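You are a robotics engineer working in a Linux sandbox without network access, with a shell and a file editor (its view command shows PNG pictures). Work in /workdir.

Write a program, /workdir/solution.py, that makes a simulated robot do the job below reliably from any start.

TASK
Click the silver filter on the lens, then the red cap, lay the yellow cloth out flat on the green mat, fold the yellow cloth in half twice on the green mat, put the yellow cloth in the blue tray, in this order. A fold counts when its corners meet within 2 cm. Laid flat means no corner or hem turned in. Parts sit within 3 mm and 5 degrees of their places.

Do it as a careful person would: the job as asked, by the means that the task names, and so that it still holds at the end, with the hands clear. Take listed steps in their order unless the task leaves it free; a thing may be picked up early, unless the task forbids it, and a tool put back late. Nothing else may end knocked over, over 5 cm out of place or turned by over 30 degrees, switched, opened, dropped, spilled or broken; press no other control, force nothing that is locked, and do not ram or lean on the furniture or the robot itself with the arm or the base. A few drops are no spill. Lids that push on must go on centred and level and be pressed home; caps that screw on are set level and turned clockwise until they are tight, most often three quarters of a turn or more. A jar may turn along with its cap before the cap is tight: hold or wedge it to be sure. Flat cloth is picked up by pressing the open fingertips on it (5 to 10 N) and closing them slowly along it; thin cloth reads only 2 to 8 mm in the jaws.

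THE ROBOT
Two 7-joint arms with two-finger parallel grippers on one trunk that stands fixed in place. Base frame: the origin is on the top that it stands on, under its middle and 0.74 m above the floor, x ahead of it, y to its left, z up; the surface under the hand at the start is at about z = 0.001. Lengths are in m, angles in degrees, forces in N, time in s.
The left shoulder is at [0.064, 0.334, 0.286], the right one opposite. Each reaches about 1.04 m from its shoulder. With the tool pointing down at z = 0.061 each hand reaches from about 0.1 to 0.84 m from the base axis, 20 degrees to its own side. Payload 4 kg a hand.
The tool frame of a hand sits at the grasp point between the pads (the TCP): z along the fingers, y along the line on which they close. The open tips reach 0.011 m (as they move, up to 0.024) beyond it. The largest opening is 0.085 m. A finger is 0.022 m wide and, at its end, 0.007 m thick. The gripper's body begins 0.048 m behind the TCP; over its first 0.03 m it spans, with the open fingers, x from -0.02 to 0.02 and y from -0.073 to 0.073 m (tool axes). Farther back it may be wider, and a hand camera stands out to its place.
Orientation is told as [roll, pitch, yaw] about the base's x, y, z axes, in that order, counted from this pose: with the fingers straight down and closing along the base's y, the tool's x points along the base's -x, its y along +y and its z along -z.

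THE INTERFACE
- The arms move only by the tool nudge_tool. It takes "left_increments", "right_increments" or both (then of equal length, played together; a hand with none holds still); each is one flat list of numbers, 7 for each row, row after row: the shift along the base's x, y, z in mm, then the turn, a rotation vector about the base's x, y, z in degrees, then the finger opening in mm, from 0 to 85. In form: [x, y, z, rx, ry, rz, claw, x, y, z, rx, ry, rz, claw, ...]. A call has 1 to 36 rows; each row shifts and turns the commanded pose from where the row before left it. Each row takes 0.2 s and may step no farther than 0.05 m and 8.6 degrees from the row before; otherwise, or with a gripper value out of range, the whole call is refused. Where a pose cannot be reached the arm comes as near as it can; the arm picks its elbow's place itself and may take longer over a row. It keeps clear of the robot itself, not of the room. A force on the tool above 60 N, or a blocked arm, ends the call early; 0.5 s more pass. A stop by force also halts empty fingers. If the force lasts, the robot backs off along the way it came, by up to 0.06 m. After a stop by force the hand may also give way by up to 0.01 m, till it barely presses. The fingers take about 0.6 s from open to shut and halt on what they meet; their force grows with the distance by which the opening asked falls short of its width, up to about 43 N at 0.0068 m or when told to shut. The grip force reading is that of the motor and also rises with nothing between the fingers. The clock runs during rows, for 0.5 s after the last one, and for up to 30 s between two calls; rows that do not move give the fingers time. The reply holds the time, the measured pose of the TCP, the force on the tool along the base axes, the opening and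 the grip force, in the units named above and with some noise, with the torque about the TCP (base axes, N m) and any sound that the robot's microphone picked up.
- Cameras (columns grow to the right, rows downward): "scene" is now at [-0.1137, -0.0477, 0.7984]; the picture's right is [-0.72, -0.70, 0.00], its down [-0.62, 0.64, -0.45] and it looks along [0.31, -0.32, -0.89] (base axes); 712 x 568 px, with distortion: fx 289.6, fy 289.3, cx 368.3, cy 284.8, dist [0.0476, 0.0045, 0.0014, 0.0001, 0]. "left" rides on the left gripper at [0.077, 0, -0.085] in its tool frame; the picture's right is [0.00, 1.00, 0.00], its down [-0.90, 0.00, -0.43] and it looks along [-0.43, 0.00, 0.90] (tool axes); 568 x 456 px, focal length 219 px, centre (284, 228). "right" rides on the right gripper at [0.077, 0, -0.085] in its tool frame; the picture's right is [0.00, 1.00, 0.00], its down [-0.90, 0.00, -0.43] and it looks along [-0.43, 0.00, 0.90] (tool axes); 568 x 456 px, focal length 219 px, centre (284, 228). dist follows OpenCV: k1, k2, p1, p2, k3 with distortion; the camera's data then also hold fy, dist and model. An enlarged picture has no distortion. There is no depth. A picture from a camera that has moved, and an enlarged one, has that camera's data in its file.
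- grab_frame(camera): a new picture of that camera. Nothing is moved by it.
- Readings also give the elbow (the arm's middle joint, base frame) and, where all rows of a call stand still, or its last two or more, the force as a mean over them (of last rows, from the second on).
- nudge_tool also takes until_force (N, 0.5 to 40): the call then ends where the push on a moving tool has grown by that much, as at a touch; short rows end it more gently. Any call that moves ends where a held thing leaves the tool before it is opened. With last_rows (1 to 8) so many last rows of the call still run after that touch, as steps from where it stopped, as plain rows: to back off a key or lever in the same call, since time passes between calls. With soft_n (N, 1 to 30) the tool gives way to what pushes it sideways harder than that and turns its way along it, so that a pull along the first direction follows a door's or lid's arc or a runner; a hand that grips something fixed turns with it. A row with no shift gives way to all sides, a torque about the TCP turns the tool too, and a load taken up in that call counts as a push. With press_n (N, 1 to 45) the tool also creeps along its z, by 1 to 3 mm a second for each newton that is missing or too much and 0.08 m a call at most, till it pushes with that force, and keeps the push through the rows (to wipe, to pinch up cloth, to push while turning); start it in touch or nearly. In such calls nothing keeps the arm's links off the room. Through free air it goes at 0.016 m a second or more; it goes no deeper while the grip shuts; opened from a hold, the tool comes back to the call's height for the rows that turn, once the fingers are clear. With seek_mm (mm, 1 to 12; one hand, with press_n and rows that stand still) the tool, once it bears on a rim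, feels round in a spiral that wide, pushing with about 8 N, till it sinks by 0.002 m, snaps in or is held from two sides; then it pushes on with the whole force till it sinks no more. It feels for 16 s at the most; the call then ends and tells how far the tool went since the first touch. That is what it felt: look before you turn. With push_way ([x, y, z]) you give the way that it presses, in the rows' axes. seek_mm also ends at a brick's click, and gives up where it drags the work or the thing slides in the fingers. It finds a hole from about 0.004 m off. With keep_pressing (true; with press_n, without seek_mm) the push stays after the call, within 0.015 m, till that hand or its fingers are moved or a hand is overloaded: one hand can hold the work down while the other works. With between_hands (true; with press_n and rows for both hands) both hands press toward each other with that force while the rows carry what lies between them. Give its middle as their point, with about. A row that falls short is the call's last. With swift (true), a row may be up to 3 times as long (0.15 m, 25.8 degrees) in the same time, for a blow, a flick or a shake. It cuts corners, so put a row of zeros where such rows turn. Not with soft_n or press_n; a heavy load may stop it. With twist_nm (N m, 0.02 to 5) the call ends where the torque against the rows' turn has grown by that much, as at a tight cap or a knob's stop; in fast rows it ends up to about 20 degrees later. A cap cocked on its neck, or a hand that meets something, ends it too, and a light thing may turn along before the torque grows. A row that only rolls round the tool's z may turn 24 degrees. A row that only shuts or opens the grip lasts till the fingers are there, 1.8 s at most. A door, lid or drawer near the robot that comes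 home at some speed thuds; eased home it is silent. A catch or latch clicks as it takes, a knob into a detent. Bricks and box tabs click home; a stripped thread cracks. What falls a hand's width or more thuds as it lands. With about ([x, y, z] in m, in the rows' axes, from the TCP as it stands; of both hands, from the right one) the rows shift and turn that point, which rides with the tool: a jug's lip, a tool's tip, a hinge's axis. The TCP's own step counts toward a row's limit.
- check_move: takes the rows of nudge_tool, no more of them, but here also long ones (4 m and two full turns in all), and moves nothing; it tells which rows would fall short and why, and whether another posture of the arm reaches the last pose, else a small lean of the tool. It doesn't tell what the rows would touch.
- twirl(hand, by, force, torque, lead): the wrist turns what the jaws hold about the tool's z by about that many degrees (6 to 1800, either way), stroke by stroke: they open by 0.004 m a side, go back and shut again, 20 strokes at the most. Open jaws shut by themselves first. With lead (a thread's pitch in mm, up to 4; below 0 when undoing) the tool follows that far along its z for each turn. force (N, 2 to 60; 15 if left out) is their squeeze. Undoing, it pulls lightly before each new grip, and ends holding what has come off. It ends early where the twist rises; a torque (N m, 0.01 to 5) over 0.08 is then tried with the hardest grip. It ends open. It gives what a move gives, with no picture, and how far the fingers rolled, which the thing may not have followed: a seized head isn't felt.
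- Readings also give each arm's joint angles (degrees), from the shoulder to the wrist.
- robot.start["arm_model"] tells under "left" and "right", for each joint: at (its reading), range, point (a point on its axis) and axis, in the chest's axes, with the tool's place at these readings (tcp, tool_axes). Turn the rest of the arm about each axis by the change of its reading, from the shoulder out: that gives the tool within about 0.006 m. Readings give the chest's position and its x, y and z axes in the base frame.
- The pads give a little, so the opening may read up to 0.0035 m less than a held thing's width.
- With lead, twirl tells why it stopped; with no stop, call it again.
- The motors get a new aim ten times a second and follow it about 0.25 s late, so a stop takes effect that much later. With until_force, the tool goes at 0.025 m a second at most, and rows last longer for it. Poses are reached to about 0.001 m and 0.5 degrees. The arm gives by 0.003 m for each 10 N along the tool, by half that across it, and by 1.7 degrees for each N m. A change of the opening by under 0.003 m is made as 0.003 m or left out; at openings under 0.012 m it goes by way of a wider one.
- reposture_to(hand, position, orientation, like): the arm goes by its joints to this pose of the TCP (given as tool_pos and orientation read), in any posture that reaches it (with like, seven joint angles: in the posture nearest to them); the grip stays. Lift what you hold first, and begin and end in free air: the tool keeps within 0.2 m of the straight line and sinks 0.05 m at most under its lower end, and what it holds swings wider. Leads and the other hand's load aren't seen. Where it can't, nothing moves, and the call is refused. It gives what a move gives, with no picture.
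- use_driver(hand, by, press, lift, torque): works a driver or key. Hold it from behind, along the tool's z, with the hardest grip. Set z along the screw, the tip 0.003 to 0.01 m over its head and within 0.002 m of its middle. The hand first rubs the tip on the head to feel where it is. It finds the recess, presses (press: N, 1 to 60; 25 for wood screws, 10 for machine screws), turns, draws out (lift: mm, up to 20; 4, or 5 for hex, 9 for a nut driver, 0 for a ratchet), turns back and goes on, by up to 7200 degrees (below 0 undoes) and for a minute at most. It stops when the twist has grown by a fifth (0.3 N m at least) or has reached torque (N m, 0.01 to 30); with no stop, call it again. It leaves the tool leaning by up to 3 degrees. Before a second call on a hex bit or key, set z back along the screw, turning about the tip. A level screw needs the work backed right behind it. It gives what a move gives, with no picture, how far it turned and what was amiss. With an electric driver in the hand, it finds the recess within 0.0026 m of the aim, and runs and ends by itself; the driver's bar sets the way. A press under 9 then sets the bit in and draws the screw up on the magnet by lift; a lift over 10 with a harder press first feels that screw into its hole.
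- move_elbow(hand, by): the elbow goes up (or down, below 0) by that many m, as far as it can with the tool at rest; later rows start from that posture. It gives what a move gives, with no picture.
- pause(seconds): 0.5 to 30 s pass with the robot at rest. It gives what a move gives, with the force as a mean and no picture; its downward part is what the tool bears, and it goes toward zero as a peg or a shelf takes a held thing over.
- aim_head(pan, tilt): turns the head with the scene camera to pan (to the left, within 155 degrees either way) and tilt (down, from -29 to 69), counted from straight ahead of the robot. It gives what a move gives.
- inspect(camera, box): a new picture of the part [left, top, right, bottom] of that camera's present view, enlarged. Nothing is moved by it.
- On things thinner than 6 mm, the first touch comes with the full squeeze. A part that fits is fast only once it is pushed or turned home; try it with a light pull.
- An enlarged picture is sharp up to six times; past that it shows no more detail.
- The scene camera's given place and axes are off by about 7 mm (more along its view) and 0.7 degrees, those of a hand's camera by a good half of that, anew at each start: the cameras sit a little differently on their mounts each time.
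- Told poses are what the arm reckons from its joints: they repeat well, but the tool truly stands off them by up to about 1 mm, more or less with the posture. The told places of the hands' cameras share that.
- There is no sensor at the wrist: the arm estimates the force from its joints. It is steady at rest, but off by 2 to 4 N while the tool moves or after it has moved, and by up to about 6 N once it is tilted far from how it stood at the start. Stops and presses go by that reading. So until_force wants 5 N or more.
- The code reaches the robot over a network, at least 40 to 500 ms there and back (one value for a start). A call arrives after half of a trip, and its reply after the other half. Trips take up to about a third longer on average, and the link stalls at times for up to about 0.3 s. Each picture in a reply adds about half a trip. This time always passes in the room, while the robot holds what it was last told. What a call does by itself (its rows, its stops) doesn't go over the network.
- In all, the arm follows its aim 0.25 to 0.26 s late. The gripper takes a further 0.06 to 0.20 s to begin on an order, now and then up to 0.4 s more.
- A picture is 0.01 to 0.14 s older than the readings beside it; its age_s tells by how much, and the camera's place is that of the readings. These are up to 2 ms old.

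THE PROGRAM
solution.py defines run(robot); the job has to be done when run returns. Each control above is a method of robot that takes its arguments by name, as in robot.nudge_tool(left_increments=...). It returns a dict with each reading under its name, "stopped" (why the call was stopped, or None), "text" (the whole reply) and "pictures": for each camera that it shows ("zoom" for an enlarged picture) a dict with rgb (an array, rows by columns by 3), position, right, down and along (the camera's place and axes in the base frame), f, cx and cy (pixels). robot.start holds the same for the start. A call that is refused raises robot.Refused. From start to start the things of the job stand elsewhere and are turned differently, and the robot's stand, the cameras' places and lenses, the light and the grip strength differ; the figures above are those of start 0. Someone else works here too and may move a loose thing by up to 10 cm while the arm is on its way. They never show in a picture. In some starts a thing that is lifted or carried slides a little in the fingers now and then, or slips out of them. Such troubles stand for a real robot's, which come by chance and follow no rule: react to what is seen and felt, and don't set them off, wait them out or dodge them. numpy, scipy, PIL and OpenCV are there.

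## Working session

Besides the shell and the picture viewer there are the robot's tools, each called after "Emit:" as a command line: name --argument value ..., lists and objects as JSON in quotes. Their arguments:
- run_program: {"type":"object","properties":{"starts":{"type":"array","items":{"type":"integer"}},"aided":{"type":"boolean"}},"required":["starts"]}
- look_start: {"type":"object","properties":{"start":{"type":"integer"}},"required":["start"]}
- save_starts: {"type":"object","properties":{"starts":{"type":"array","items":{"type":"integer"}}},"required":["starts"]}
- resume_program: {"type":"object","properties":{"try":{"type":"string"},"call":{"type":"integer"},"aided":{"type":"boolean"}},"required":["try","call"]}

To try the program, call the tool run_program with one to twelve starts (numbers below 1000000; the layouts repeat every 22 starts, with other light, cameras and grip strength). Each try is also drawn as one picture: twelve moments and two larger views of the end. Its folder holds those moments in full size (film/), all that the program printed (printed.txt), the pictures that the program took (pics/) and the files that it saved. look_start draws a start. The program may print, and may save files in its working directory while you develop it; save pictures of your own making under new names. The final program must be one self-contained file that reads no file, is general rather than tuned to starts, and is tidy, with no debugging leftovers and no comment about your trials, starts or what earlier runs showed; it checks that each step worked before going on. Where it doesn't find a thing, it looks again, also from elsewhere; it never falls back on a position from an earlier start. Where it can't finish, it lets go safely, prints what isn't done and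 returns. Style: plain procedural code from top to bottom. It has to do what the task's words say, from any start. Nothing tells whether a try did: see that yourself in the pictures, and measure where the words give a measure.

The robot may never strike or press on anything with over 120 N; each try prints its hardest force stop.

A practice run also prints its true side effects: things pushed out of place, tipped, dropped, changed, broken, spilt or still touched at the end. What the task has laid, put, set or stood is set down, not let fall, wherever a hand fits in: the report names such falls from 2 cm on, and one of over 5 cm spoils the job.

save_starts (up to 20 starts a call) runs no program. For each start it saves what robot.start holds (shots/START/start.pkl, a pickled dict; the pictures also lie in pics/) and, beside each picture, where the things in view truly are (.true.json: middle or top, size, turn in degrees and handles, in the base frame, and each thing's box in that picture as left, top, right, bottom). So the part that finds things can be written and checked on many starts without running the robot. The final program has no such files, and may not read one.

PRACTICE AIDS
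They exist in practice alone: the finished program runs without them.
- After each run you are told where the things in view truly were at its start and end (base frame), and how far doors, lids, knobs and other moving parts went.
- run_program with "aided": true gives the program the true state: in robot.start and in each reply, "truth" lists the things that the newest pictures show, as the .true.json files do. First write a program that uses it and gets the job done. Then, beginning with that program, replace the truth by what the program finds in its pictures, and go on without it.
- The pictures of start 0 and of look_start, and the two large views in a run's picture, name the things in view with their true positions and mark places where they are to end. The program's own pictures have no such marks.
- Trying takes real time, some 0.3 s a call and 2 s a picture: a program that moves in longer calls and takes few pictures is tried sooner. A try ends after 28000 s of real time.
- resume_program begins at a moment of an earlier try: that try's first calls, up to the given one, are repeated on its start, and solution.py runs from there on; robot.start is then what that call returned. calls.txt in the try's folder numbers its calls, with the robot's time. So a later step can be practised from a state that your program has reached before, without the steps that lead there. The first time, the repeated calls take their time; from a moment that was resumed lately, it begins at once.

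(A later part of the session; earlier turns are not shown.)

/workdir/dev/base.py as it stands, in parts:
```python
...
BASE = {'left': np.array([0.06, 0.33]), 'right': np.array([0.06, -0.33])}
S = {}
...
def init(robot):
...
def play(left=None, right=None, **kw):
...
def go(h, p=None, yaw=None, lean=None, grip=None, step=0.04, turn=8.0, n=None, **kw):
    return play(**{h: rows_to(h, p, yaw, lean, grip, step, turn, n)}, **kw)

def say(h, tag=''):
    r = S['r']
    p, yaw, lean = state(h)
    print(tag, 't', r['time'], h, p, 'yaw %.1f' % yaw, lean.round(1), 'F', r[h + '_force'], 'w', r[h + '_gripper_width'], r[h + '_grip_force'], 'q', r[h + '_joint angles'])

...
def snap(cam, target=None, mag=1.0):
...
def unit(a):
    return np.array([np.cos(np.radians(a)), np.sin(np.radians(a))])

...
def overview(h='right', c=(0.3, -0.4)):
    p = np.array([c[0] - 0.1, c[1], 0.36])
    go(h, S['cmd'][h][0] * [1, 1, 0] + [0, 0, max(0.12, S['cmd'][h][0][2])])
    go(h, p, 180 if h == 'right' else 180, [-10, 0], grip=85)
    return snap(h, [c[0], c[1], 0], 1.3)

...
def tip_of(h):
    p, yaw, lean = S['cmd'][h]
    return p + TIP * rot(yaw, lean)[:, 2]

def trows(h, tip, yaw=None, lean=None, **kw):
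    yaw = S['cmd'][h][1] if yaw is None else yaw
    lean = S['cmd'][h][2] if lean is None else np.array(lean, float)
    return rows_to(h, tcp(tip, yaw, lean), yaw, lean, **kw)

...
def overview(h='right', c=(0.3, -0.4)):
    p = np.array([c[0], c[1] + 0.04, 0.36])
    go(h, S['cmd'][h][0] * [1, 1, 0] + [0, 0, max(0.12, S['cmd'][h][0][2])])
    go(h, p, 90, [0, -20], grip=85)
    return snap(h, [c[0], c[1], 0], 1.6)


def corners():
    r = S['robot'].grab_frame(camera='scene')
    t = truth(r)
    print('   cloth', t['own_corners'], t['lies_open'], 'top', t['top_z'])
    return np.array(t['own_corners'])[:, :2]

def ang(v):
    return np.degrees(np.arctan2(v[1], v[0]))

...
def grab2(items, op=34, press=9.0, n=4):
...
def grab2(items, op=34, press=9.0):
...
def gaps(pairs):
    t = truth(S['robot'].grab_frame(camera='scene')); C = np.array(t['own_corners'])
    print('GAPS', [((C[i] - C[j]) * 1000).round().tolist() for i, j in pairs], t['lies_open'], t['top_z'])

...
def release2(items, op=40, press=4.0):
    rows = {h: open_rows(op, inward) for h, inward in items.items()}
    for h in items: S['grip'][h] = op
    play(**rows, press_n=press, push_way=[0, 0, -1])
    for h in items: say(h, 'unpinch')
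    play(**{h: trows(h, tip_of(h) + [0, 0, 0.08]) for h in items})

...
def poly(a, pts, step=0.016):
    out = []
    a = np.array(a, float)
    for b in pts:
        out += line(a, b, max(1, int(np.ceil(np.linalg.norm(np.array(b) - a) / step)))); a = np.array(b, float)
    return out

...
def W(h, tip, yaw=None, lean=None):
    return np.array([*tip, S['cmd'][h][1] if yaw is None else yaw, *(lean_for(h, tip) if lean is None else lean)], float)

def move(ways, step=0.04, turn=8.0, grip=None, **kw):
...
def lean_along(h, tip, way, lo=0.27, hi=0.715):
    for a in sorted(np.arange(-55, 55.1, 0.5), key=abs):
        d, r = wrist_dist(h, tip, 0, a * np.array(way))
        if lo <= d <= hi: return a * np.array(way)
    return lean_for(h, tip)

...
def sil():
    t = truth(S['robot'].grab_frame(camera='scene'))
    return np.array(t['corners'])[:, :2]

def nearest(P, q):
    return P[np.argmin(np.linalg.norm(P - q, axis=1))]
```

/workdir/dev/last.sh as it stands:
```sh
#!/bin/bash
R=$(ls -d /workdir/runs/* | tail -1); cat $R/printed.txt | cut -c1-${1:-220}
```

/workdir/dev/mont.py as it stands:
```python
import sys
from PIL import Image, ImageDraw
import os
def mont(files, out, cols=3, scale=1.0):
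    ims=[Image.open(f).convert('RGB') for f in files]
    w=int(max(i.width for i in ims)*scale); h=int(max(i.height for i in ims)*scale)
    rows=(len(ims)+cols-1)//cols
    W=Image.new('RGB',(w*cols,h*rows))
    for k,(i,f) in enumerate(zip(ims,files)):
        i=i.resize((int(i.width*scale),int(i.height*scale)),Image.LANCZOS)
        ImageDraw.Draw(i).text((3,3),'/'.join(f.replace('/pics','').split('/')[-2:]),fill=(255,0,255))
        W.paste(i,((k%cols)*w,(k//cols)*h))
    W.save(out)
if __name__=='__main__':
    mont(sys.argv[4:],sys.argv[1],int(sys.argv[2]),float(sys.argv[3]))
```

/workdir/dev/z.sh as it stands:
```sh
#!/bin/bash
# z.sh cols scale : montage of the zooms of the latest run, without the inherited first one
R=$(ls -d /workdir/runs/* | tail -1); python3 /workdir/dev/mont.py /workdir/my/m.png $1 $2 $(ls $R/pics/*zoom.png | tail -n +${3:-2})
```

View /workdir/start0/pics/000_scene.png

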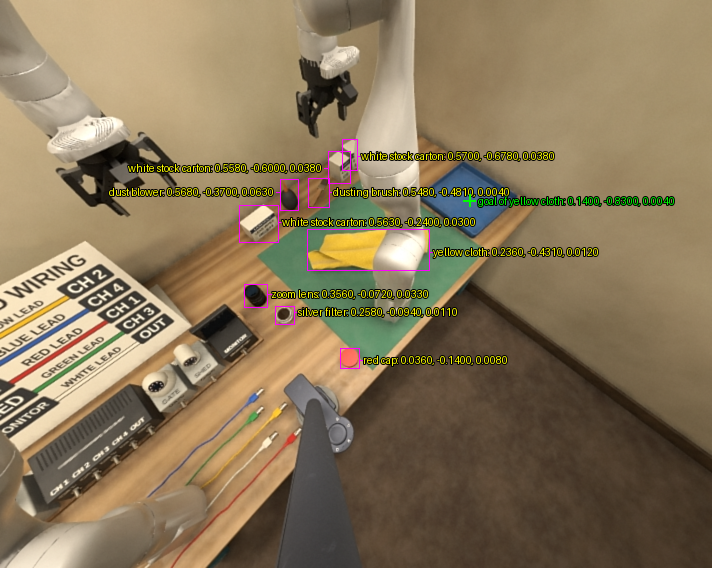

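```bash
cd /workdir && cat > dev/e17.py <<'EOF'
def fold2(A, B, yaws, yaws_end, u, lift_at, lift, targets, m=0.042, d=0.029, side=(0.013, 0.013), op=34):
    a = ang(u); v = (B - A) / np.linalg.norm(B - A); U = np.array([*u, 0])
    PA, PB = A + (d - op / 2000) * u + side[0] * v, B + (d - op / 2000) * u - side[1] * v
    move({'right': [W('right', [0.3, -0.45, 0.14], 200), W('right', [*PA, 0.12], yaws[0])], 'left': [W('left', [0.45, -0.1, 0.14], 120), W('left', [*(PB + [0, 0.12]), 0.12], yaws[1])]})
    say('right'); say('left')
    grab2({'right': (PA, yaws[0], a), 'left': (PB, yaws[1], a)}, op=op)
    corners()
    snap('right', [*A, 0], 2); snap('left', [*B, 0], 2)
    pr, pl = tip_of('right'), tip_of('left')
    half = (pl - pr) / 2 * [1, 1, 0]
    def pair(ms, step=0.016, yw=(None, None)):
        ms = poly((tip_of('right') + tip_of('left')) / 2, ms, 0.06)
        y0 = S['cmd']['right'][1]; y1 = y0 if yw[0] is None else yw[0]
        r = move({'right': [W('right', p - half, y0 + (y1 - y0) * (i + 1) / len(ms), [0, 0]) for i, p in enumerate(ms)], 'left': [W('left', p + half, None, lean_along('left', p + half, [0, -1])) for p in ms]}, step)
        say('right'); say('left')
        if r['stopped']: raise SystemExit
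    pair([[*lift_at, lift]], 0.02)
    snap('scene', [0.4, -0.3, 0.1], 2.2)
    TA, TB = targets()
    mid = np.array([*(TA + TB) / 2, 0])
    pair([mid - 0.17 * U + [0, 0, 0.14]], 0.02)
    TA, TB = targets()
    v = (TB - TA) / np.linalg.norm(TB - TA)
    mid = np.array([*((TA + TB) / 2 + v * (side[0] - side[1]) / 2), 0])
    half = np.array([*v, 0]) * np.linalg.norm(half)
    pair([mid - (m + 0.1) * U + [0, 0, 0.115], mid - m * U + [0, 0, 0.016]], yw=yaws_end)
    snap('scene', [0.35, -0.3, 0.0], 2.5)
    corners()
    T = {h: tip_of(h) for h in BASE}
    rows = {}
    for h in BASE:
        e = T[h] + U * 0.047 + [0, 0, 0.0]
        le = lean_along('left', e, [0, -1]) if h == 'left' else None
        rows[h] = trows(h, T[h] + U * 0.004, grip=12, n=1) + trows(h, T[h] + U * 0.015 + [0, 0, 0.002], grip=30, n=2) + trows(h, e, None, le, n=4) + trows(h, e + [0, 0, 0.06], n=3)
    play(**rows)
    say('right'); say('left')
    snap('right', T['right'] + 0.04 * U, 2); snap('left', T['left'] + 0.04 * U, 2)

def run(robot):
    init(robot)
    C = corners(); Q = sil(); print(Q)
    KL, KR = (C[2] + C[3]) / 2, (C[0] + C[1]) / 2
    FL, FR = nearest(Q, KL + [0.175, 0]), nearest(Q, KR + [0.175, 0])
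    u = KR + FR - KL - FL; u /= np.linalg.norm(u); a = ang(u) % 360
    def targets():
        C = corners(); K = (C[0] + C[1]) / 2
        return K, K + FL - KL
    fold2(KL, FL, (a + 90, a - 90), (345, None), u, (KL + FL) / 2 + [0.005, 0.01], 0.245, targets, side=(0.013, 0.01))
    go('left', [0.4, -0.1, 0.25])
    overview(c=(0.33, -0.33))
    gaps([(1, 0), (2, 3), (3, 0), (2, 1)])
EOF
cat dev/base.py dev/e17.py > solution.py; python3 -c "
import pickle
s=pickle.load(open('shots/0/start.pkl','rb'))
print(s['arm_model'])"
```

```text
{'left': {'at': [46.8, 33.89, 8.68, 47.51, -4.81, 98.85, 139.63], 'range': [[-175.0, 175.0], [-126.0, 126.0], [-175.0, 175.0], [2.0, 145.0], [-175.0, 175.0], [-117.0, 117.0], [-175.0, 175.0]], 'point': [[0.06, 0.33, -0.1283], [0.0639, 0.3337, 0.0], [0.1489, 0.2525, 0.1747], [0.2251, 0.1621, 0.3488], [0.378, 0.0239, 0.3804], [0.4577, -0.044, 0.3967], [0.4578, -0.044, 0.2293]], 'axis': [[0.0, 0.0, -1.0], [0.729, 0.6845, 0.0], [0.3817, -0.4065, 0.8301], [0.6349, 0.768, 0.0841], [0.7531, -0.6395, 0.1542], [0.6471, 0.7624, 0.0013], [0.0011, 0.0007, -1.0]], 'slides': [False, False, False, False, False, False, False], 'tcp': [0.458, -0.0439, 0.0872], 'tool_axes': [[-1.0, -0.0008, -0.0011], [-0.0008, 1.0, 0.0007], [0.0011, 0.0007, -1.0]]}, 'right': {'at': [19.29, 12.48, 50.78, 90.77, -9.76, 81.26, -147.64], 'range': [[-175.0, 175.0], [-126.0, 126.0], [-175.0, 175.0], [2.0, 145.0], [-175.0, 175.0], [-117.0, 117.0], [-175.0, 175.0]], 'point': [[0.06, -0.33, -0.1283], [0.0618, -0.3351, 0.0], [0.1068, -0.3261, 0.2054], [0.1529, -0.3056, 0.4098], [0.3304, -0.4103, 0.3775], [0.419, -0.4662, 0.3616], [0.4194, -0.4662, 0.1942]], 'axis': [[0.0, 0.0, 1.0], [-0.3304, 0.9439, 0.0], [-0.204, -0.0714, -0.9764], [0.5051, 0.8467, -0.1675], [-0.8358, 0.5282, 0.1497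], [0.5343, 0.8453, 0.0001], [-0.0019, 0.0011, 1.0]], 'slides': [False, False, False, False, False, False, False], 'tcp': [0.4197, -0.4663, 0.0521], 'tool_axes': [[-1.0, -0.0011, -0.0019], [-0.0011, 1.0, -0.0011], [0.0019, -0.0011, -1.0]]}}
```

Emit:
resume_program --try "runs/028_start0" --call 71 --aided true

```text
start 0: the program ran to its end; ended at 169 s after 27 calls; force stops 0; side effects: none; picture: runs/030_start0/film.png
truly, at the start (base frame, m): zoom lens middle [0.356, -0.072, 0.033], turned 12.0 degrees; silver filter middle [0.258, -0.094, 0.011], turned -125.0 degrees; red cap middle [0.036, -0.14, 0.008], turned 4.0 degrees; yellow cloth middle [0.236, -0.431, 0.012], its own corners [[0.076, -0.447, 0.014], [0.157, -0.63, 0.003], [0.346, -0.377, 0.003], [0.374, -0.277, 0.01]], 43% lying open; green mat top [0.228, -0.43, 0.002], turned 90.0 degrees; lens tray top [0.14, -0.83, 0.004], turned -93.0 degrees; dust blower middle [0.568, -0.37, 0.063], turned 90.0 degrees; white stock carton middle [0.558, -0.6, 0.038], turned -84.0 degrees; dusting brush middle [0.548, -0.481, 0.004], turned -65.0 degrees; white stock carton middle [0.57, -0.678, 0.038], turned -93.0 degrees; white stock carton middle [0.563, -0.24, 0.03], turned -86.0 degrees; white stock carton middle [0.558, -0.756, 0.038], turned -88.0 degrees
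truly, at the end (base frame, m): zoom lens middle [0.356, -0.072, 0.033], turned 12.0 degrees; silver filter middle [0.258, -0.094, 0.011], turned -125.0 degrees; red cap middle [0.036, -0.14, 0.008], turned 4.0 degrees; yellow cloth middle [0.368, -0.285, 0.007], its own corners [[0.281, -0.374, 0.006], [0.286, -0.374, 0.011], [0.283, -0.36, 0.023], [0.282, -0.356, 0.022]], 26% lying open; green mat top [0.228, -0.43, 0.002], turned 90.0 degrees; lens tray top [0.14, -0.83, 0.004], turned -93.0 degrees; white stock carton middle [0.563, -0.24, 0.03], turned -86.0 degrees; dust blower middle [0.568, -0.37, 0.063], turned 90.0 degrees; blue patch plug middle [0.138, 0.095, 0.008], turned -25.0 degrees; green patch plug middle [0.103, 0.12, 0.008], turned -25.0 degrees; yellow patch plug middle [0.068, 0.075, 0.008], turned -25.0 degrees
.298, -0.241, 0.009], [0.295, -0.241, 0.003]] 0.48 top 0.022
   cloth [[0.295, -0.562, 0.006], [0.3, -0.563, 0.012], [0.298, -0.241, 0.009], [0.295, -0.241, 0.003]] 0.48 top 0.022
   cloth [[0.295, -0.562, 0.006], [0.3, -0.563, 0.012], [0.298, -0.241, 0.009], [0.295, -0.241, 0.003]] 0.48 top 0.022
 t 146.4 right [ 0.3137 -0.2061  0.2657] yaw 360.0 [-0.3 -0.4] F [-0.5, -1.4, -0.9] w 0.0041 42.6 q [-50.4, 10.2, -84.8, 113.3, 11.3, 66.7, 141.1]
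 t 146.4 left [ 0.4593 -0.1915  0.2606] yaw 180.4 [-0.1 -1. ] F [-0.6, 0.3, -0.8] w 0.0041 16.2 q [59.8, 54.9, 32.7, 30.0, -27.4, 98.2, -44.4]
   cloth [[0.281, -0.373, 0.006], [0.286, -0.372, 0.012], [0.3, -0.204, 0.246], [0.297, -0.205, 0.24]] 0.26 top 0.259
   cloth [[0.281, -0.373, 0.006], [0.286, -0.372, 0.012], [0.3, -0.204, 0.246], [0.297, -0.205, 0.24]] 0.26 top 0.259
 t 149.3 right [ 0.2931 -0.2007  0.1641] yaw 360.0 [ 0.  -0.1] F [-2.5, -0.8, -0.1] w 0.0041 42.3 q [-26.9, 18.7, -67.8, 128.3, 24.1, 47.0, 123.3]
 t 149.3 left [ 0.4384 -0.1876  0.1644] yaw 180.5 [ 0.1 -0.5] F [-0.4, -0.4, 0.7] w 0.0041 16.3 q [66.5, 54.4, 34.8, 51.7, -28.4, 80.2, -39.9]
   cloth [[0.281, -0.373, 0.006], [0.286, -0.373, 0.012], [0.279, -0.199, 0.144], [0.277, -0.199, 0.138]] 0.29 top 0.157
 t 152.7 right [ 0.2966 -0.33    0.0405] yaw 345.3 [0.2 0.1] F [-1.6, -0.5, 2.4] w 0.0041 42.7 q [-22.6, 30.6, -29.2, 144.0, 59.8, 16.5, 103.6]
 t 152.7 left [ 0.442  -0.3127  0.0399] yaw 180.3 [-0.2 -7.4] F [0.0, -0.8, 2.5] w 0.0041 17.0 q [63.2, 74.6, 29.6, 26.9, -33.8, 76.3, -49.5]
   cloth [[0.281, -0.374, 0.006], [0.287, -0.373, 0.015], [0.284, -0.325, 0.02], [0.281, -0.324, 0.014]] 0.26 top 0.035
   cloth [[0.281, -0.374, 0.006], [0.287, -0.373, 0.014], [0.284, -0.325, 0.02], [0.282, -0.324, 0.014]] 0.26 top 0.035
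 t 156.8 right [ 0.2979 -0.3763  0.0999] yaw 345.0 [0.1 0.1] F [-2.1, -1.6, 1.1] w 0.0296 0.1 q [-53.8, 23.9, -53.7, 138.6, 37.4, 32.2, 134.7]
 t 156.8 left [ 0.4411 -0.3566  0.0995] yaw 180.4 [  0.1 -15.8] F [0.3, -0.9, -0.9] w 0.0299 0.1 q [62.3, 71.6, 26.7, 23.7, -35.3, 74.6, -50.7]
   cloth [[0.281, -0.374, 0.006], [0.286, -0.374, 0.011], [0.283, -0.36, 0.023], [0.282, -0.356, 0.022]] 0.26 top 0.028
   cloth [[0.281, -0.374, 0.006], [0.286, -0.374, 0.011], [0.283, -0.36, 0.023], [0.282, -0.356, 0.022]] 0.26 top 0.028
   cloth [[0.281, -0.374, 0.006], [0.286, -0.374, 0.011], [0.283, -0.36, 0.023], [0.282, -0.356, 0.022]] 0.26 top 0.028
GAPS [[5.0, 0.0, 5.0], [1.0, -4.0, 1.0], [1.0, 18.0, 16.0], [-3.0, 14.0, 12.0]] 0.26 0.028
```

```bash
cd /workdir && dev/last.sh 260; dev/z.sh 3 0.8 1
```

```text
   cloth [[0.295, -0.562, 0.006], [0.299, -0.563, 0.012], [0.303, -0.219, 0.027], [0.294, -0.214, 0.004]] 0.51 top 0.027
[[ 0.294 -0.214]
 [ 0.295 -0.562]
 [ 0.472 -0.56 ]
 [ 0.466 -0.2  ]]
 t 135.4 right [ 0.3109 -0.2272  0.1426] yaw 360.7 [0.3 0. ] F [-2.1, -2.1, -0.3] w 0.0296 0.0 q [-28.7, 22.2, -64.0, 130.2, 29.9, 43.5, 124.5]
 t 135.4 left [ 0.4564 -0.0948  0.1429] yaw 180.5 [-0.1 -0.1] F [-0.8, 0.2, -0.1] w 0.0299 0.0 q [64.7, 47.8, 36.3, 71.3, -28.1, 69.5, -28.4]
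pinch t 141.8 right [ 0.3124 -0.2426  0.0287] yaw 360.1 [0.1 0.4] F [-2.6, 1.2, 7.8] w 0.0041 42.7 q [-5.6, 35.4, -32.3, 139.1, 62.2, 20.1, 97.8]
pinch t 141.8 left [ 0.4574 -0.2299  0.0278] yaw 180.5 [ 0.1 -0.1] F [-3.8, 5.3, 11.9] w 0.0041 16.2 q [64.6, 69.8, 33.4, 42.7, -32.5, 73.7, -42.2]
   cloth [[0.295, -0.562, 0.006], [0.3, -0.563, 0.012], [0.298, -0.241, 0.009], [0.295, -0.241, 0.003]] 0.48 top 0.022
   cloth [[0.295, -0.562, 0.006], [0.3, -0.563, 0.012], [0.298, -0.241, 0.009], [0.295, -0.241, 0.003]] 0.48 top 0.022
   cloth [[0.295, -0.562, 0.006], [0.3, -0.563, 0.012], [0.298, -0.241, 0.009], [0.295, -0.241, 0.003]] 0.48 top 0.022
 t 146.4 right [ 0.3137 -0.2061  0.2657] yaw 360.0 [-0.3 -0.4] F [-0.5, -1.4, -0.9] w 0.0041 42.6 q [-50.4, 10.2, -84.8, 113.3, 11.3, 66.7, 141.1]
 t 146.4 left [ 0.4593 -0.1915  0.2606] yaw 180.4 [-0.1 -1. ] F [-0.6, 0.3, -0.8] w 0.0041 16.2 q [59.8, 54.9, 32.7, 30.0, -27.4, 98.2, -44.4]
   cloth [[0.281, -0.373, 0.006], [0.286, -0.372, 0.012], [0.3, -0.204, 0.246], [0.297, -0.205, 0.24]] 0.26 top 0.259
   cloth [[0.281, -0.373, 0.006], [0.286, -0.372, 0.012], [0.3, -0.204, 0.246], [0.297, -0.205, 0.24]] 0.26 top 0.259
 t 149.3 right [ 0.2931 -0.2007  0.1641] yaw 360.0 [ 0.  -0.1] F [-2.5, -0.8, -0.1] w 0.0041 42.3 q [-26.9, 18.7, -67.8, 128.3, 24.1, 47.0, 123.3]
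 t 149.3 left [ 0.4384 -0.1876  0.1644] yaw 180.5 [ 0.1 -0.5] F [-0.4, -0.4, 0.7] w 0.0041 16.3 q [66.5, 54.4, 34.8, 51.7, -28.4, 80.2, -39.9]
   cloth [[0.281, -0.373, 0.006], [0.286, -0.373, 0.012], [0.279, -0.199, 0.144], [0.277, -0.199, 0.138]] 0.29 top 0.157
 t 152.7 right [ 0.2966 -0.33    0.0405] yaw 345.3 [0.2 0.1] F [-1.6, -0.5, 2.4] w 0.0041 42.7 q [-22.6, 30.6, -29.2, 144.0, 59.8, 16.5, 103.6]
 t 152.7 left [ 0.442  -0.3127  0.0399] yaw 180.3 [-0.2 -7.4] F [0.0, -0.8, 2.5] w 0.0041 17.0 q [63.2, 74.6, 29.6, 26.9, -33.8, 76.3, -49.5]
   cloth [[0.281, -0.374, 0.006], [0.287, -0.373, 0.015], [0.284, -0.325, 0.02], [0.281, -0.324, 0.014]] 0.26 top 0.035
   cloth [[0.281, -0.374, 0.006], [0.287, -0.373, 0.014], [0.284, -0.325, 0.02], [0.282, -0.324, 0.014]] 0.26 top 0.035
 t 156.8 right [ 0.2979 -0.3763  0.0999] yaw 345.0 [0.1 0.1] F [-2.1, -1.6, 1.1] w 0.0296 0.1 q [-53.8, 23.9, -53.7, 138.6, 37.4, 32.2, 134.7]
 t 156.8 left [ 0.4411 -0.3566  0.0995] yaw 180.4 [  0.1 -15.8] F [0.3, -0.9, -0.9] w 0.0299 0.1 q [62.3, 71.6, 26.7, 23.7, -35.3, 74.6, -50.7]
   cloth [[0.281, -0.374, 0.006], [0.286, -0.374, 0.011], [0.283, -0.36, 0.023], [0.282, -0.356, 0.022]] 0.26 top 0.028
   cloth [[0.281, -0.374, 0.006], [0.286, -0.374, 0.011], [0.283, -0.36, 0.023], [0.282, -0.356, 0.022]] 0.26 top 0.028
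   cloth [[0.281, -0.374, 0.006], [0.286, -0.374, 0.011], [0.283, -0.36, 0.023], [0.282, -0.356, 0.022]] 0.26 top 0.028
GAPS [[5.0, 0.0, 5.0], [1.0, -4.0, 1.0], [1.0, 18.0, 16.0], [-3.0, 14.0, 12.0]] 0.26 0.028
```

View /workdir/my/m.png

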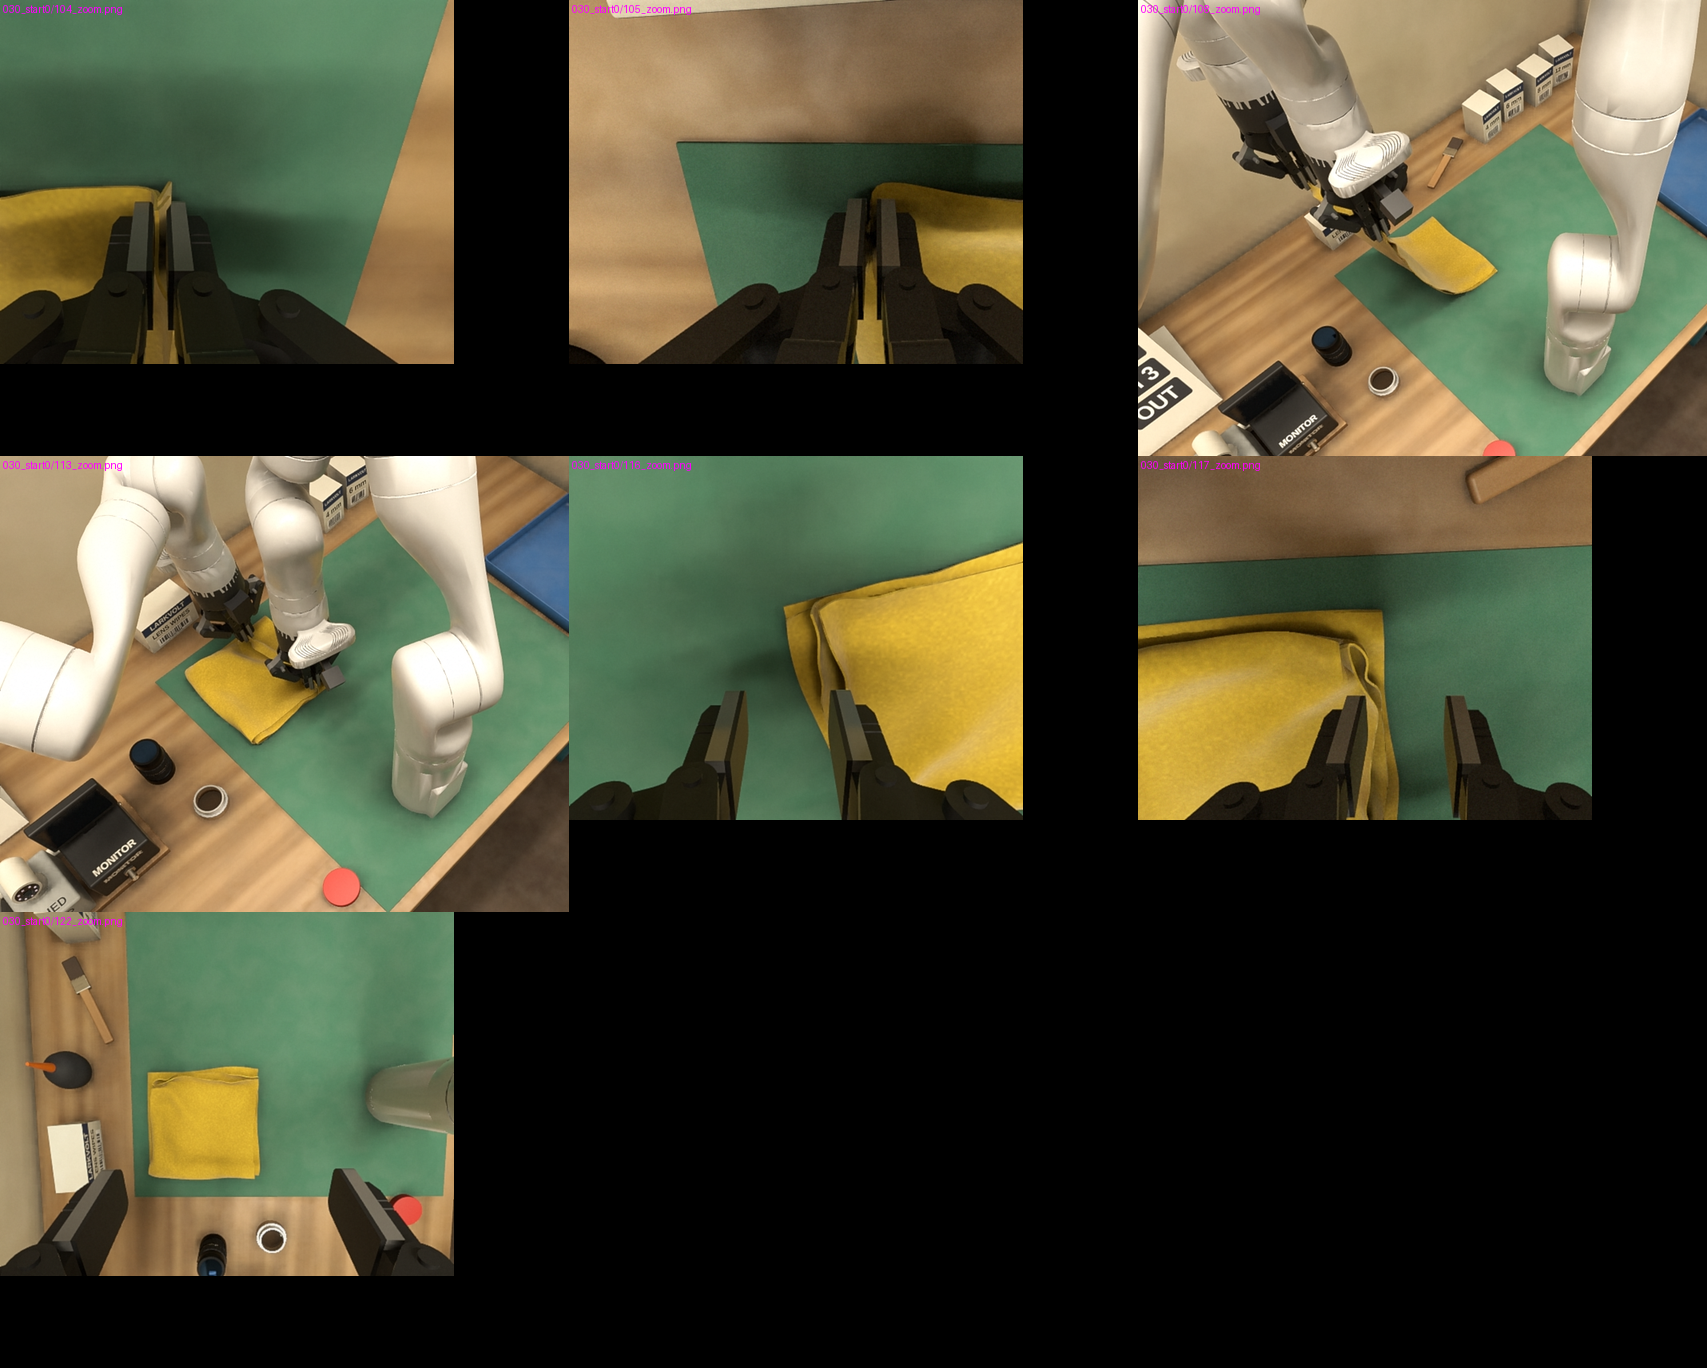

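```bash
cd /workdir && tail -22 runs/030_start0/calls.txt; cat > dev/e18.py <<'EOF'
def run(robot):
    init(robot)
    S['grip'] = {h: 0.0 for h in BASE}
    C = corners()
    U = np.array([0, -1.0, 0])
    T = {h: tip_of(h) for h in BASE}
    rows = {}
    for h in BASE:
        e = (T[h] + U * 0.055) * [1, 1, 0] + [0, 0, ZS]
        le = lean_along('left', e, [0, -1]) if h == 'left' else None
        rows[h] = trows(h, T[h] + U * 0.004, grip=12, n=1) + trows(h, T[h] + U * 0.012, grip=24, n=2) + trows(h, e, None, le, n=5) + trows(h, e + [0, 0, 0.06], n=3)
    play(**rows)
    snap('right', T['right'] + 0.04 * U, 2); snap('left', T['left'] + 0.04 * U, 2)
    gaps([(1, 0), (2, 3), (3, 0), (2, 1)])
ZS = 0.011
EOF
cat dev/base.py dev/e18.py > solution.py
```

```text
77 139.1 s nudge_tool
78 141.8 s nudge_tool
79 142.0 s grab_frame
80 142.3 s inspect
81 142.6 s inspect
82 146.4 s nudge_tool
83 146.6 s grab_frame
84 146.9 s inspect
85 147.2 s grab_frame
86 149.3 s nudge_tool
87 149.5 s grab_frame
88 152.7 s nudge_tool
89 152.9 s inspect
90 153.2 s grab_frame
91 156.8 s nudge_tool
92 157.0 s inspect
93 157.3 s inspect
94 160.6 s nudge_tool
95 161.5 s nudge_tool
96 168.8 s nudge_tool
97 169.0 s inspect
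98 169.3 s grab_frame
```

Emit:
resume_program --try "runs/030_start0" --call 88 --aided true

```text
start 0: the program ran to its end; ended at 158 s after 5 calls; force stops 0; side effects: none; picture: runs/031_start0/film.png
truly, at the start (base frame, m): zoom lens middle [0.356, -0.072, 0.033], turned 12.0 degrees; silver filter middle [0.258, -0.094, 0.011], turned -125.0 degrees; red cap middle [0.036, -0.14, 0.008], turned 4.0 degrees; yellow cloth middle [0.236, -0.431, 0.012], its own corners [[0.076, -0.447, 0.014], [0.157, -0.63, 0.003], [0.346, -0.377, 0.003], [0.374, -0.277, 0.01]], 43% lying open; green mat top [0.228, -0.43, 0.002], turned 90.0 degrees; lens tray top [0.14, -0.83, 0.004], turned -93.0 degrees; dust blower middle [0.568, -0.37, 0.063], turned 90.0 degrees; white stock carton middle [0.558, -0.6, 0.038], turned -84.0 degrees; dusting brush middle [0.548, -0.481, 0.004], turned -65.0 degrees; white stock carton middle [0.57, -0.678, 0.038], turned -93.0 degrees; white stock carton middle [0.563, -0.24, 0.03], turned -86.0 degrees; white stock carton middle [0.558, -0.756, 0.038], turned -88.0 degrees
truly, at the end (base frame, m): zoom lens middle [0.356, -0.072, 0.033], turned 12.0 degrees; silver filter middle [0.258, -0.094, 0.011], turned -125.0 degrees; red cap middle [0.036, -0.14, 0.008], turned 4.0 degrees; yellow cloth middle [0.369, -0.29, 0.007], its own corners [[0.28, -0.374, 0.005], [0.286, -0.374, 0.011], [0.28, -0.37, 0.01], [0.282, -0.37, 0.017]], 25% lying open; green mat top [0.228, -0.43, 0.002], turned 90.0 degrees; lens tray top [0.14, -0.83, 0.004], turned -93.0 degrees; dust blower middle [0.568, -0.37, 0.063], turned 90.0 degrees; white stock carton middle [0.563, -0.24, 0.03], turned -86.0 degrees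; dusting brush middle [0.548, -0.481, 0.004], turned -65.0 degrees; white stock carton middle [0.558, -0.6, 0.038], turned -84.0 degrees; white stock carton middle [0.57, -0.678, 0.038], turned -93.0 degrees; white stock carton middle [0.558, -0.756, 0.038], turned -88.0 degrees
   cloth [[0.281, -0.374, 0.006], [0.287, -0.373, 0.015], [0.284, -0.325, 0.02], [0.281, -0.324, 0.014]] 0.26 top 0.035
   cloth [[0.28, -0.374, 0.005], [0.286, -0.374, 0.011], [0.28, -0.37, 0.01], [0.282, -0.37, 0.017]] 0.25 top 0.026
   cloth [[0.28, -0.374, 0.005], [0.286, -0.374, 0.011], [0.28, -0.37, 0.01], [0.282, -0.37, 0.017]] 0.25 top 0.026
GAPS [[6.0, 0.0, 6.0], [-2.0, 0.0, -7.0], [2.0, 4.0, 12.0], [-6.0, 4.0, -1.0]] 0.25 0.026
```

```bash
cd /workdir && dev/last.sh 260; cp runs/031_start0/pics/*zoom.png my/ ; sed -i 's/^ZS = .*/ZS = 0.009/' solution.py
```

```text
   cloth [[0.281, -0.374, 0.006], [0.287, -0.373, 0.015], [0.284, -0.325, 0.02], [0.281, -0.324, 0.014]] 0.26 top 0.035
   cloth [[0.28, -0.374, 0.005], [0.286, -0.374, 0.011], [0.28, -0.37, 0.01], [0.282, -0.37, 0.017]] 0.25 top 0.026
   cloth [[0.28, -0.374, 0.005], [0.286, -0.374, 0.011], [0.28, -0.37, 0.01], [0.282, -0.37, 0.017]] 0.25 top 0.026
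GAPS [[6.0, 0.0, 6.0], [-2.0, 0.0, -7.0], [2.0, 4.0, 12.0], [-6.0, 4.0, -1.0]] 0.25 0.026
```

Emit:
resume_program --try "runs/030_start0" --call 88 --aided true

```text
start 0: the program ran to its end; ended at 157 s after 5 calls; force stops 0; side effects: none; picture: runs/032_start0/film.png
truly, at the start (base frame, m): zoom lens middle [0.356, -0.072, 0.033], turned 12.0 degrees; silver filter middle [0.258, -0.094, 0.011], turned -125.0 degrees; red cap middle [0.036, -0.14, 0.008], turned 4.0 degrees; yellow cloth middle [0.236, -0.431, 0.012], its own corners [[0.076, -0.447, 0.014], [0.157, -0.63, 0.003], [0.346, -0.377, 0.003], [0.374, -0.277, 0.01]], 43% lying open; green mat top [0.228, -0.43, 0.002], turned 90.0 degrees; lens tray top [0.14, -0.83, 0.004], turned -93.0 degrees; dust blower middle [0.568, -0.37, 0.063], turned 90.0 degrees; white stock carton middle [0.558, -0.6, 0.038], turned -84.0 degrees; dusting brush middle [0.548, -0.481, 0.004], turned -65.0 degrees; white stock carton middle [0.57, -0.678, 0.038], turned -93.0 degrees; white stock carton middle [0.563, -0.24, 0.03], turned -86.0 degrees; white stock carton middle [0.558, -0.756, 0.038], turned -88.0 degrees
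truly, at the end (base frame, m): zoom lens middle [0.356, -0.072, 0.033], turned 12.0 degrees; silver filter middle [0.258, -0.094, 0.011], turned -125.0 degrees; red cap middle [0.036, -0.14, 0.008], turned 4.0 degrees; yellow cloth middle [0.368, -0.294, 0.007], its own corners [[0.28, -0.379, 0.005], [0.286, -0.378, 0.012], [0.279, -0.375, 0.014], [0.291, -0.371, 0.02]], 25% lying open; green mat top [0.228, -0.43, 0.002], turned 90.0 degrees; lens tray top [0.14, -0.83, 0.004], turned -93.0 degrees; dust blower middle [0.568, -0.37, 0.063], turned 90.0 degrees; white stock carton middle [0.563, -0.24, 0.03], turned -86.0 degrees; dusting brush middle [0.548, -0.481, 0.004], turned -65.0 degrees; white stock carton middle [0.558, -0.6, 0.038], turned -84.0 degrees; white stock carton middle [0.57, -0.678, 0.038], turned -93.0 degrees; white stock carton middle [0.558, -0.756, 0.038], turned -88.0 degrees
   cloth [[0.281, -0.374, 0.006], [0.287, -0.373, 0.015], [0.284, -0.325, 0.02], [0.281, -0.324, 0.014]] 0.26 top 0.035
   cloth [[0.28, -0.379, 0.005], [0.286, -0.378, 0.012], [0.279, -0.375, 0.014], [0.291, -0.371, 0.02]] 0.25 top 0.026
   cloth [[0.28, -0.379, 0.005], [0.286, -0.378, 0.012], [0.279, -0.375, 0.014], [0.291, -0.371, 0.02]] 0.25 top 0.026
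GAPS [[6.0, 1.0, 7.0], [-12.0, -4.0, -6.0], [11.0, 8.0, 15.0], [-7.0, 3.0, 2.0]] 0.25 0.026
```

```bash
cd /workdir && dev/last.sh 260; python3 dev/mont.py my/m.png 2 1 runs/031_start0/pics/*zoom.png runs/032_start0/pics/*zoom.png
```

```text
   cloth [[0.281, -0.374, 0.006], [0.287, -0.373, 0.015], [0.284, -0.325, 0.02], [0.281, -0.324, 0.014]] 0.26 top 0.035
   cloth [[0.28, -0.379, 0.005], [0.286, -0.378, 0.012], [0.279, -0.375, 0.014], [0.291, -0.371, 0.02]] 0.25 top 0.026
   cloth [[0.28, -0.379, 0.005], [0.286, -0.378, 0.012], [0.279, -0.375, 0.014], [0.291, -0.371, 0.02]] 0.25 top 0.026
GAPS [[6.0, 1.0, 7.0], [-12.0, -4.0, -6.0], [11.0, 8.0, 15.0], [-7.0, 3.0, 2.0]] 0.25 0.026
```

View /workdir/my/m.png

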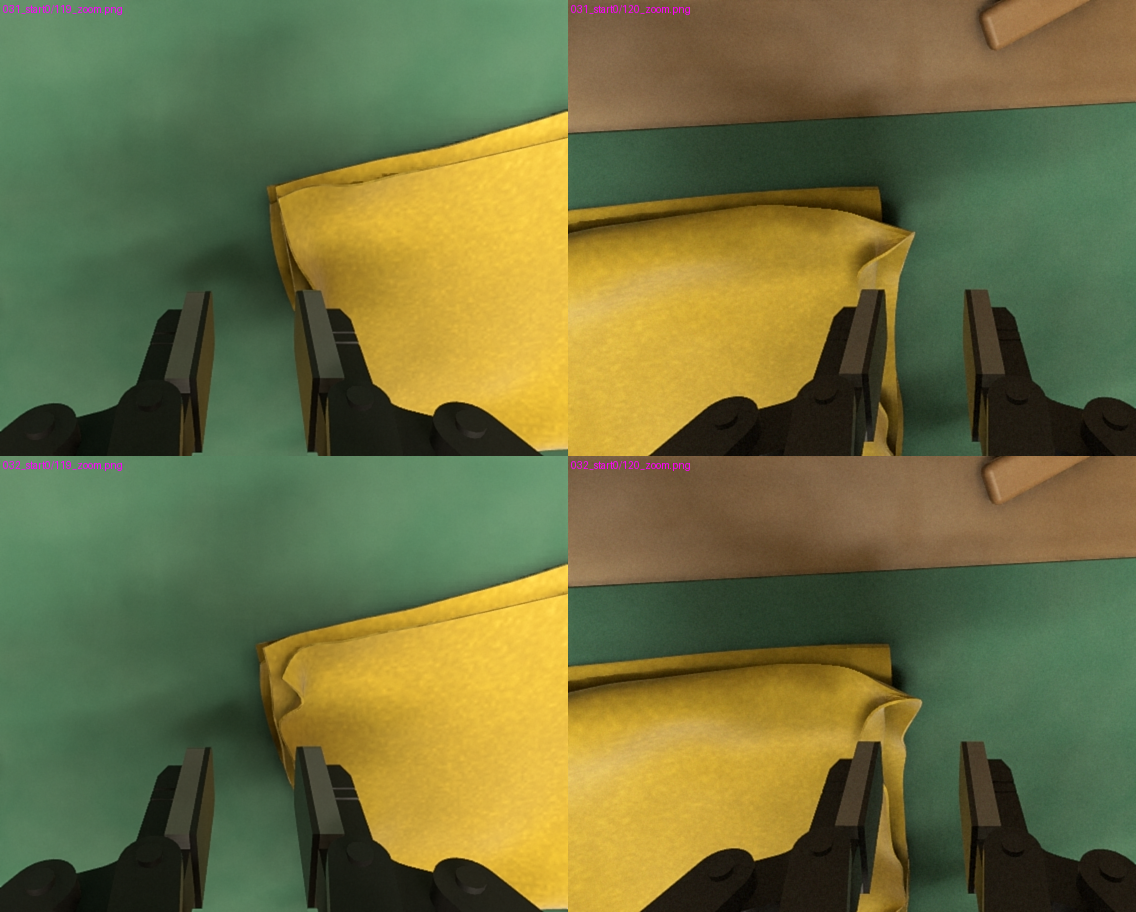

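```bash
cd /workdir && tail -3 runs/031_start0/calls.txt; cat > dev/e19.py <<'EOF'
def run(robot):
    init(robot)
    C = corners()
    K = C.mean(0)
    go('left', [0.4, -0.1, 0.2]); go('left', [0.4, 0.2, 0.3])
    a = 45; u = unit(a); op = 50; d = 0.042
    P = K + (d - op / 2000) * u
    move({'right': [W('right', [0.33, -0.45, 0.14], 250), W('right', [*P, 0.12], a + 90)]})
    grab2({'right': (P, a + 90, a)}, op=op)
    snap('right', [*K, 0], 2)
    t = tip_of('right')
    print('bite', t, K)
    move({'right': [W('right', [*(t[:2] + 0.03 * u), 0.11]), W('right', [*(t[:2] + 0.12 * u), 0.22]), W('right', [*(t[:2] + 0.15 * u), 0.29])]}, 0.02)
    snap('scene', [0.38, -0.3, 0.15], 2.5)
    T = np.array([0.14, -0.83]); a2 = 42; u = unit(a2)
    E = T - (0.125 - d) * u
    move({'right': [W('right', [0.36, -0.55, 0.29], a2 + 90), W('right', [*(E + 0.2 * u), 0.28], a2 + 90)]}, 0.025)
    snap('scene', [0.2, -0.75, 0.1], 3)
    move({'right': [W('right', [*(E + 0.17 * u), 0.22]), W('right', [*(E + 0.10 * u), 0.17]), W('right', [*(E + 0.04 * u), 0.09]), W('right', [*E, 0.014])]}, 0.016)
    snap('right', [*T, 0], 1.5)
    say('right')
    release2({'right': a2}, op=50)
    snap('right', [*E, 0], 2)
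    go('right', [0.14, -0.78, 0.3], 90, [0, -20], grip=85)
    snap('right', [*T, 0], 1.6)
    gaps([(1, 0), (2, 3), (3, 0), (2, 1)])
EOF
cat dev/base.py dev/e19.py > solution.py
```

```text
91 156.9 s inspect
92 157.2 s inspect
93 157.5 s grab_frame
```

Emit:
resume_program --try "runs/031_start0" --call 93 --aided true

```text
start 0: the program ran to its end; ended at 200 s after 22 calls; force stops 0; side effects: none; picture: runs/033_start0/film.png
truly, at the start (base frame, m): zoom lens middle [0.356, -0.072, 0.033], turned 12.0 degrees; silver filter middle [0.258, -0.094, 0.011], turned -125.0 degrees; red cap middle [0.036, -0.14, 0.008], turned 4.0 degrees; yellow cloth middle [0.236, -0.431, 0.012], its own corners [[0.076, -0.447, 0.014], [0.157, -0.63, 0.003], [0.346, -0.377, 0.003], [0.374, -0.277, 0.01]], 43% lying open; green mat top [0.228, -0.43, 0.002], turned 90.0 degrees; lens tray top [0.14, -0.83, 0.004], turned -93.0 degrees; dust blower middle [0.568, -0.37, 0.063], turned 90.0 degrees; white stock carton middle [0.558, -0.6, 0.038], turned -84.0 degrees; dusting brush middle [0.548, -0.481, 0.004], turned -65.0 degrees; white stock carton middle [0.57, -0.678, 0.038], turned -93.0 degrees; white stock carton middle [0.563, -0.24, 0.03], turned -86.0 degrees; white stock carton middle [0.558, -0.756, 0.038], turned -88.0 degrees
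truly, at the end (base frame, m): zoom lens middle [0.356, -0.072, 0.033], turned 12.0 degrees; silver filter middle [0.258, -0.094, 0.011], turned -125.0 degrees; red cap middle [0.036, -0.14, 0.008], turned 4.0 degrees; yellow cloth middle [0.156, -0.823, 0.018], its own corners [[0.125, -0.672, 0.01], [0.066, -0.9, 0.015], [0.051, -0.893, 0.015], [0.05, -0.889, 0.021]], 27% lying open; green mat top [0.228, -0.43, 0.002], turned 90.0 degrees; lens tray top [0.14, -0.83, 0.004], turned -93.0 degrees; wiring chart middle [0.517, 0.315, 0.133], turned -90.0 degrees; blue tray middle [0.14, -0.83, 0.014], turned -93.0 degrees; blue patch plug middle [0.138, 0.095, 0.008], turned -25.0 degrees; green patch plug middle [0.103, 0.12, 0.008], turned -25.0 degrees
   cloth [[0.28, -0.374, 0.005], [0.286, -0.374, 0.011], [0.28, -0.37, 0.01], [0.282, -0.37, 0.017]] 0.25 top 0.026
pinch t 175.9 right [ 0.3115 -0.3462  0.0299] yaw 134.8 [-4.9  4.5] F [-7.2, -5.3, 12.6] w 0.0041 14.6 q [-17.2, 32.1, -11.3, 136.9, 7.2, 17.2, -44.8]
   cloth [[0.282, -0.372, 0.008], [0.312, -0.349, 0.014], [0.303, -0.339, 0.017], [0.299, -0.334, 0.024]] 0.25 top 0.026
bite [ 0.3094 -0.3443  0.0061] [ 0.282 -0.372]
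   cloth [[0.298, -0.286, 0.015], [0.419, -0.24, 0.295], [0.41, -0.23, 0.297], [0.406, -0.224, 0.303]] 0.14 top 0.307
   cloth [[0.122, -0.681, 0.015], [0.229, -0.756, 0.287], [0.221, -0.746, 0.289], [0.217, -0.739, 0.295]] 0.13 top 0.299
   cloth [[0.125, -0.672, 0.009], [0.081, -0.889, 0.022], [0.072, -0.879, 0.024], [0.068, -0.873, 0.03]] 0.26 top 0.049
 t 192.3 right [ 0.078  -0.885   0.0385] yaw 132.2 [ 0.1 -0.1] F [-2.3, -1.3, 1.8] w 0.0041 13.9 q [-81.7, 49.9, 11.9, 82.6, -12.3, 48.7, 49.8]
unpinch t 195.5 right [ 0.0597 -0.902   0.0281] yaw 132.4 [0.2 0.1] F [-3.0, -0.5, 4.3] w 0.0503 1.0 q [-84.1, 52.6, 11.6, 78.4, -12.3, 50.3, 51.5]
   cloth [[0.125, -0.672, 0.01], [0.066, -0.9, 0.015], [0.051, -0.893, 0.015], [0.05, -0.889, 0.021]] 0.27 top 0.049
   cloth [[0.125, -0.672, 0.01], [0.066, -0.9, 0.015], [0.051, -0.893, 0.015], [0.05, -0.889, 0.021]] 0.27 top 0.049
GAPS [[-59.0, -228.0, 5.0], [1.0, -4.0, -6.0], [-75.0, -217.0, 11.0], [-15.0, 7.0, 0.0]] 0.27 0.049
```

```bash
cd /workdir && dev/last.sh 260; dev/z.sh 3 0.8 1
```

```text
   cloth [[0.28, -0.374, 0.005], [0.286, -0.374, 0.011], [0.28, -0.37, 0.01], [0.282, -0.37, 0.017]] 0.25 top 0.026
pinch t 175.9 right [ 0.3115 -0.3462  0.0299] yaw 134.8 [-4.9  4.5] F [-7.2, -5.3, 12.6] w 0.0041 14.6 q [-17.2, 32.1, -11.3, 136.9, 7.2, 17.2, -44.8]
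   cloth [[0.282, -0.372, 0.008], [0.312, -0.349, 0.014], [0.303, -0.339, 0.017], [0.299, -0.334, 0.024]] 0.25 top 0.026
bite [ 0.3094 -0.3443  0.0061] [ 0.282 -0.372]
   cloth [[0.298, -0.286, 0.015], [0.419, -0.24, 0.295], [0.41, -0.23, 0.297], [0.406, -0.224, 0.303]] 0.14 top 0.307
   cloth [[0.122, -0.681, 0.015], [0.229, -0.756, 0.287], [0.221, -0.746, 0.289], [0.217, -0.739, 0.295]] 0.13 top 0.299
   cloth [[0.125, -0.672, 0.009], [0.081, -0.889, 0.022], [0.072, -0.879, 0.024], [0.068, -0.873, 0.03]] 0.26 top 0.049
 t 192.3 right [ 0.078  -0.885   0.0385] yaw 132.2 [ 0.1 -0.1] F [-2.3, -1.3, 1.8] w 0.0041 13.9 q [-81.7, 49.9, 11.9, 82.6, -12.3, 48.7, 49.8]
unpinch t 195.5 right [ 0.0597 -0.902   0.0281] yaw 132.4 [0.2 0.1] F [-3.0, -0.5, 4.3] w 0.0503 1.0 q [-84.1, 52.6, 11.6, 78.4, -12.3, 50.3, 51.5]
   cloth [[0.125, -0.672, 0.01], [0.066, -0.9, 0.015], [0.051, -0.893, 0.015], [0.05, -0.889, 0.021]] 0.27 top 0.049
   cloth [[0.125, -0.672, 0.01], [0.066, -0.9, 0.015], [0.051, -0.893, 0.015], [0.05, -0.889, 0.021]] 0.27 top 0.049
GAPS [[-59.0, -228.0, 5.0], [1.0, -4.0, -6.0], [-75.0, -217.0, 11.0], [-15.0, 7.0, 0.0]] 0.27 0.049
```

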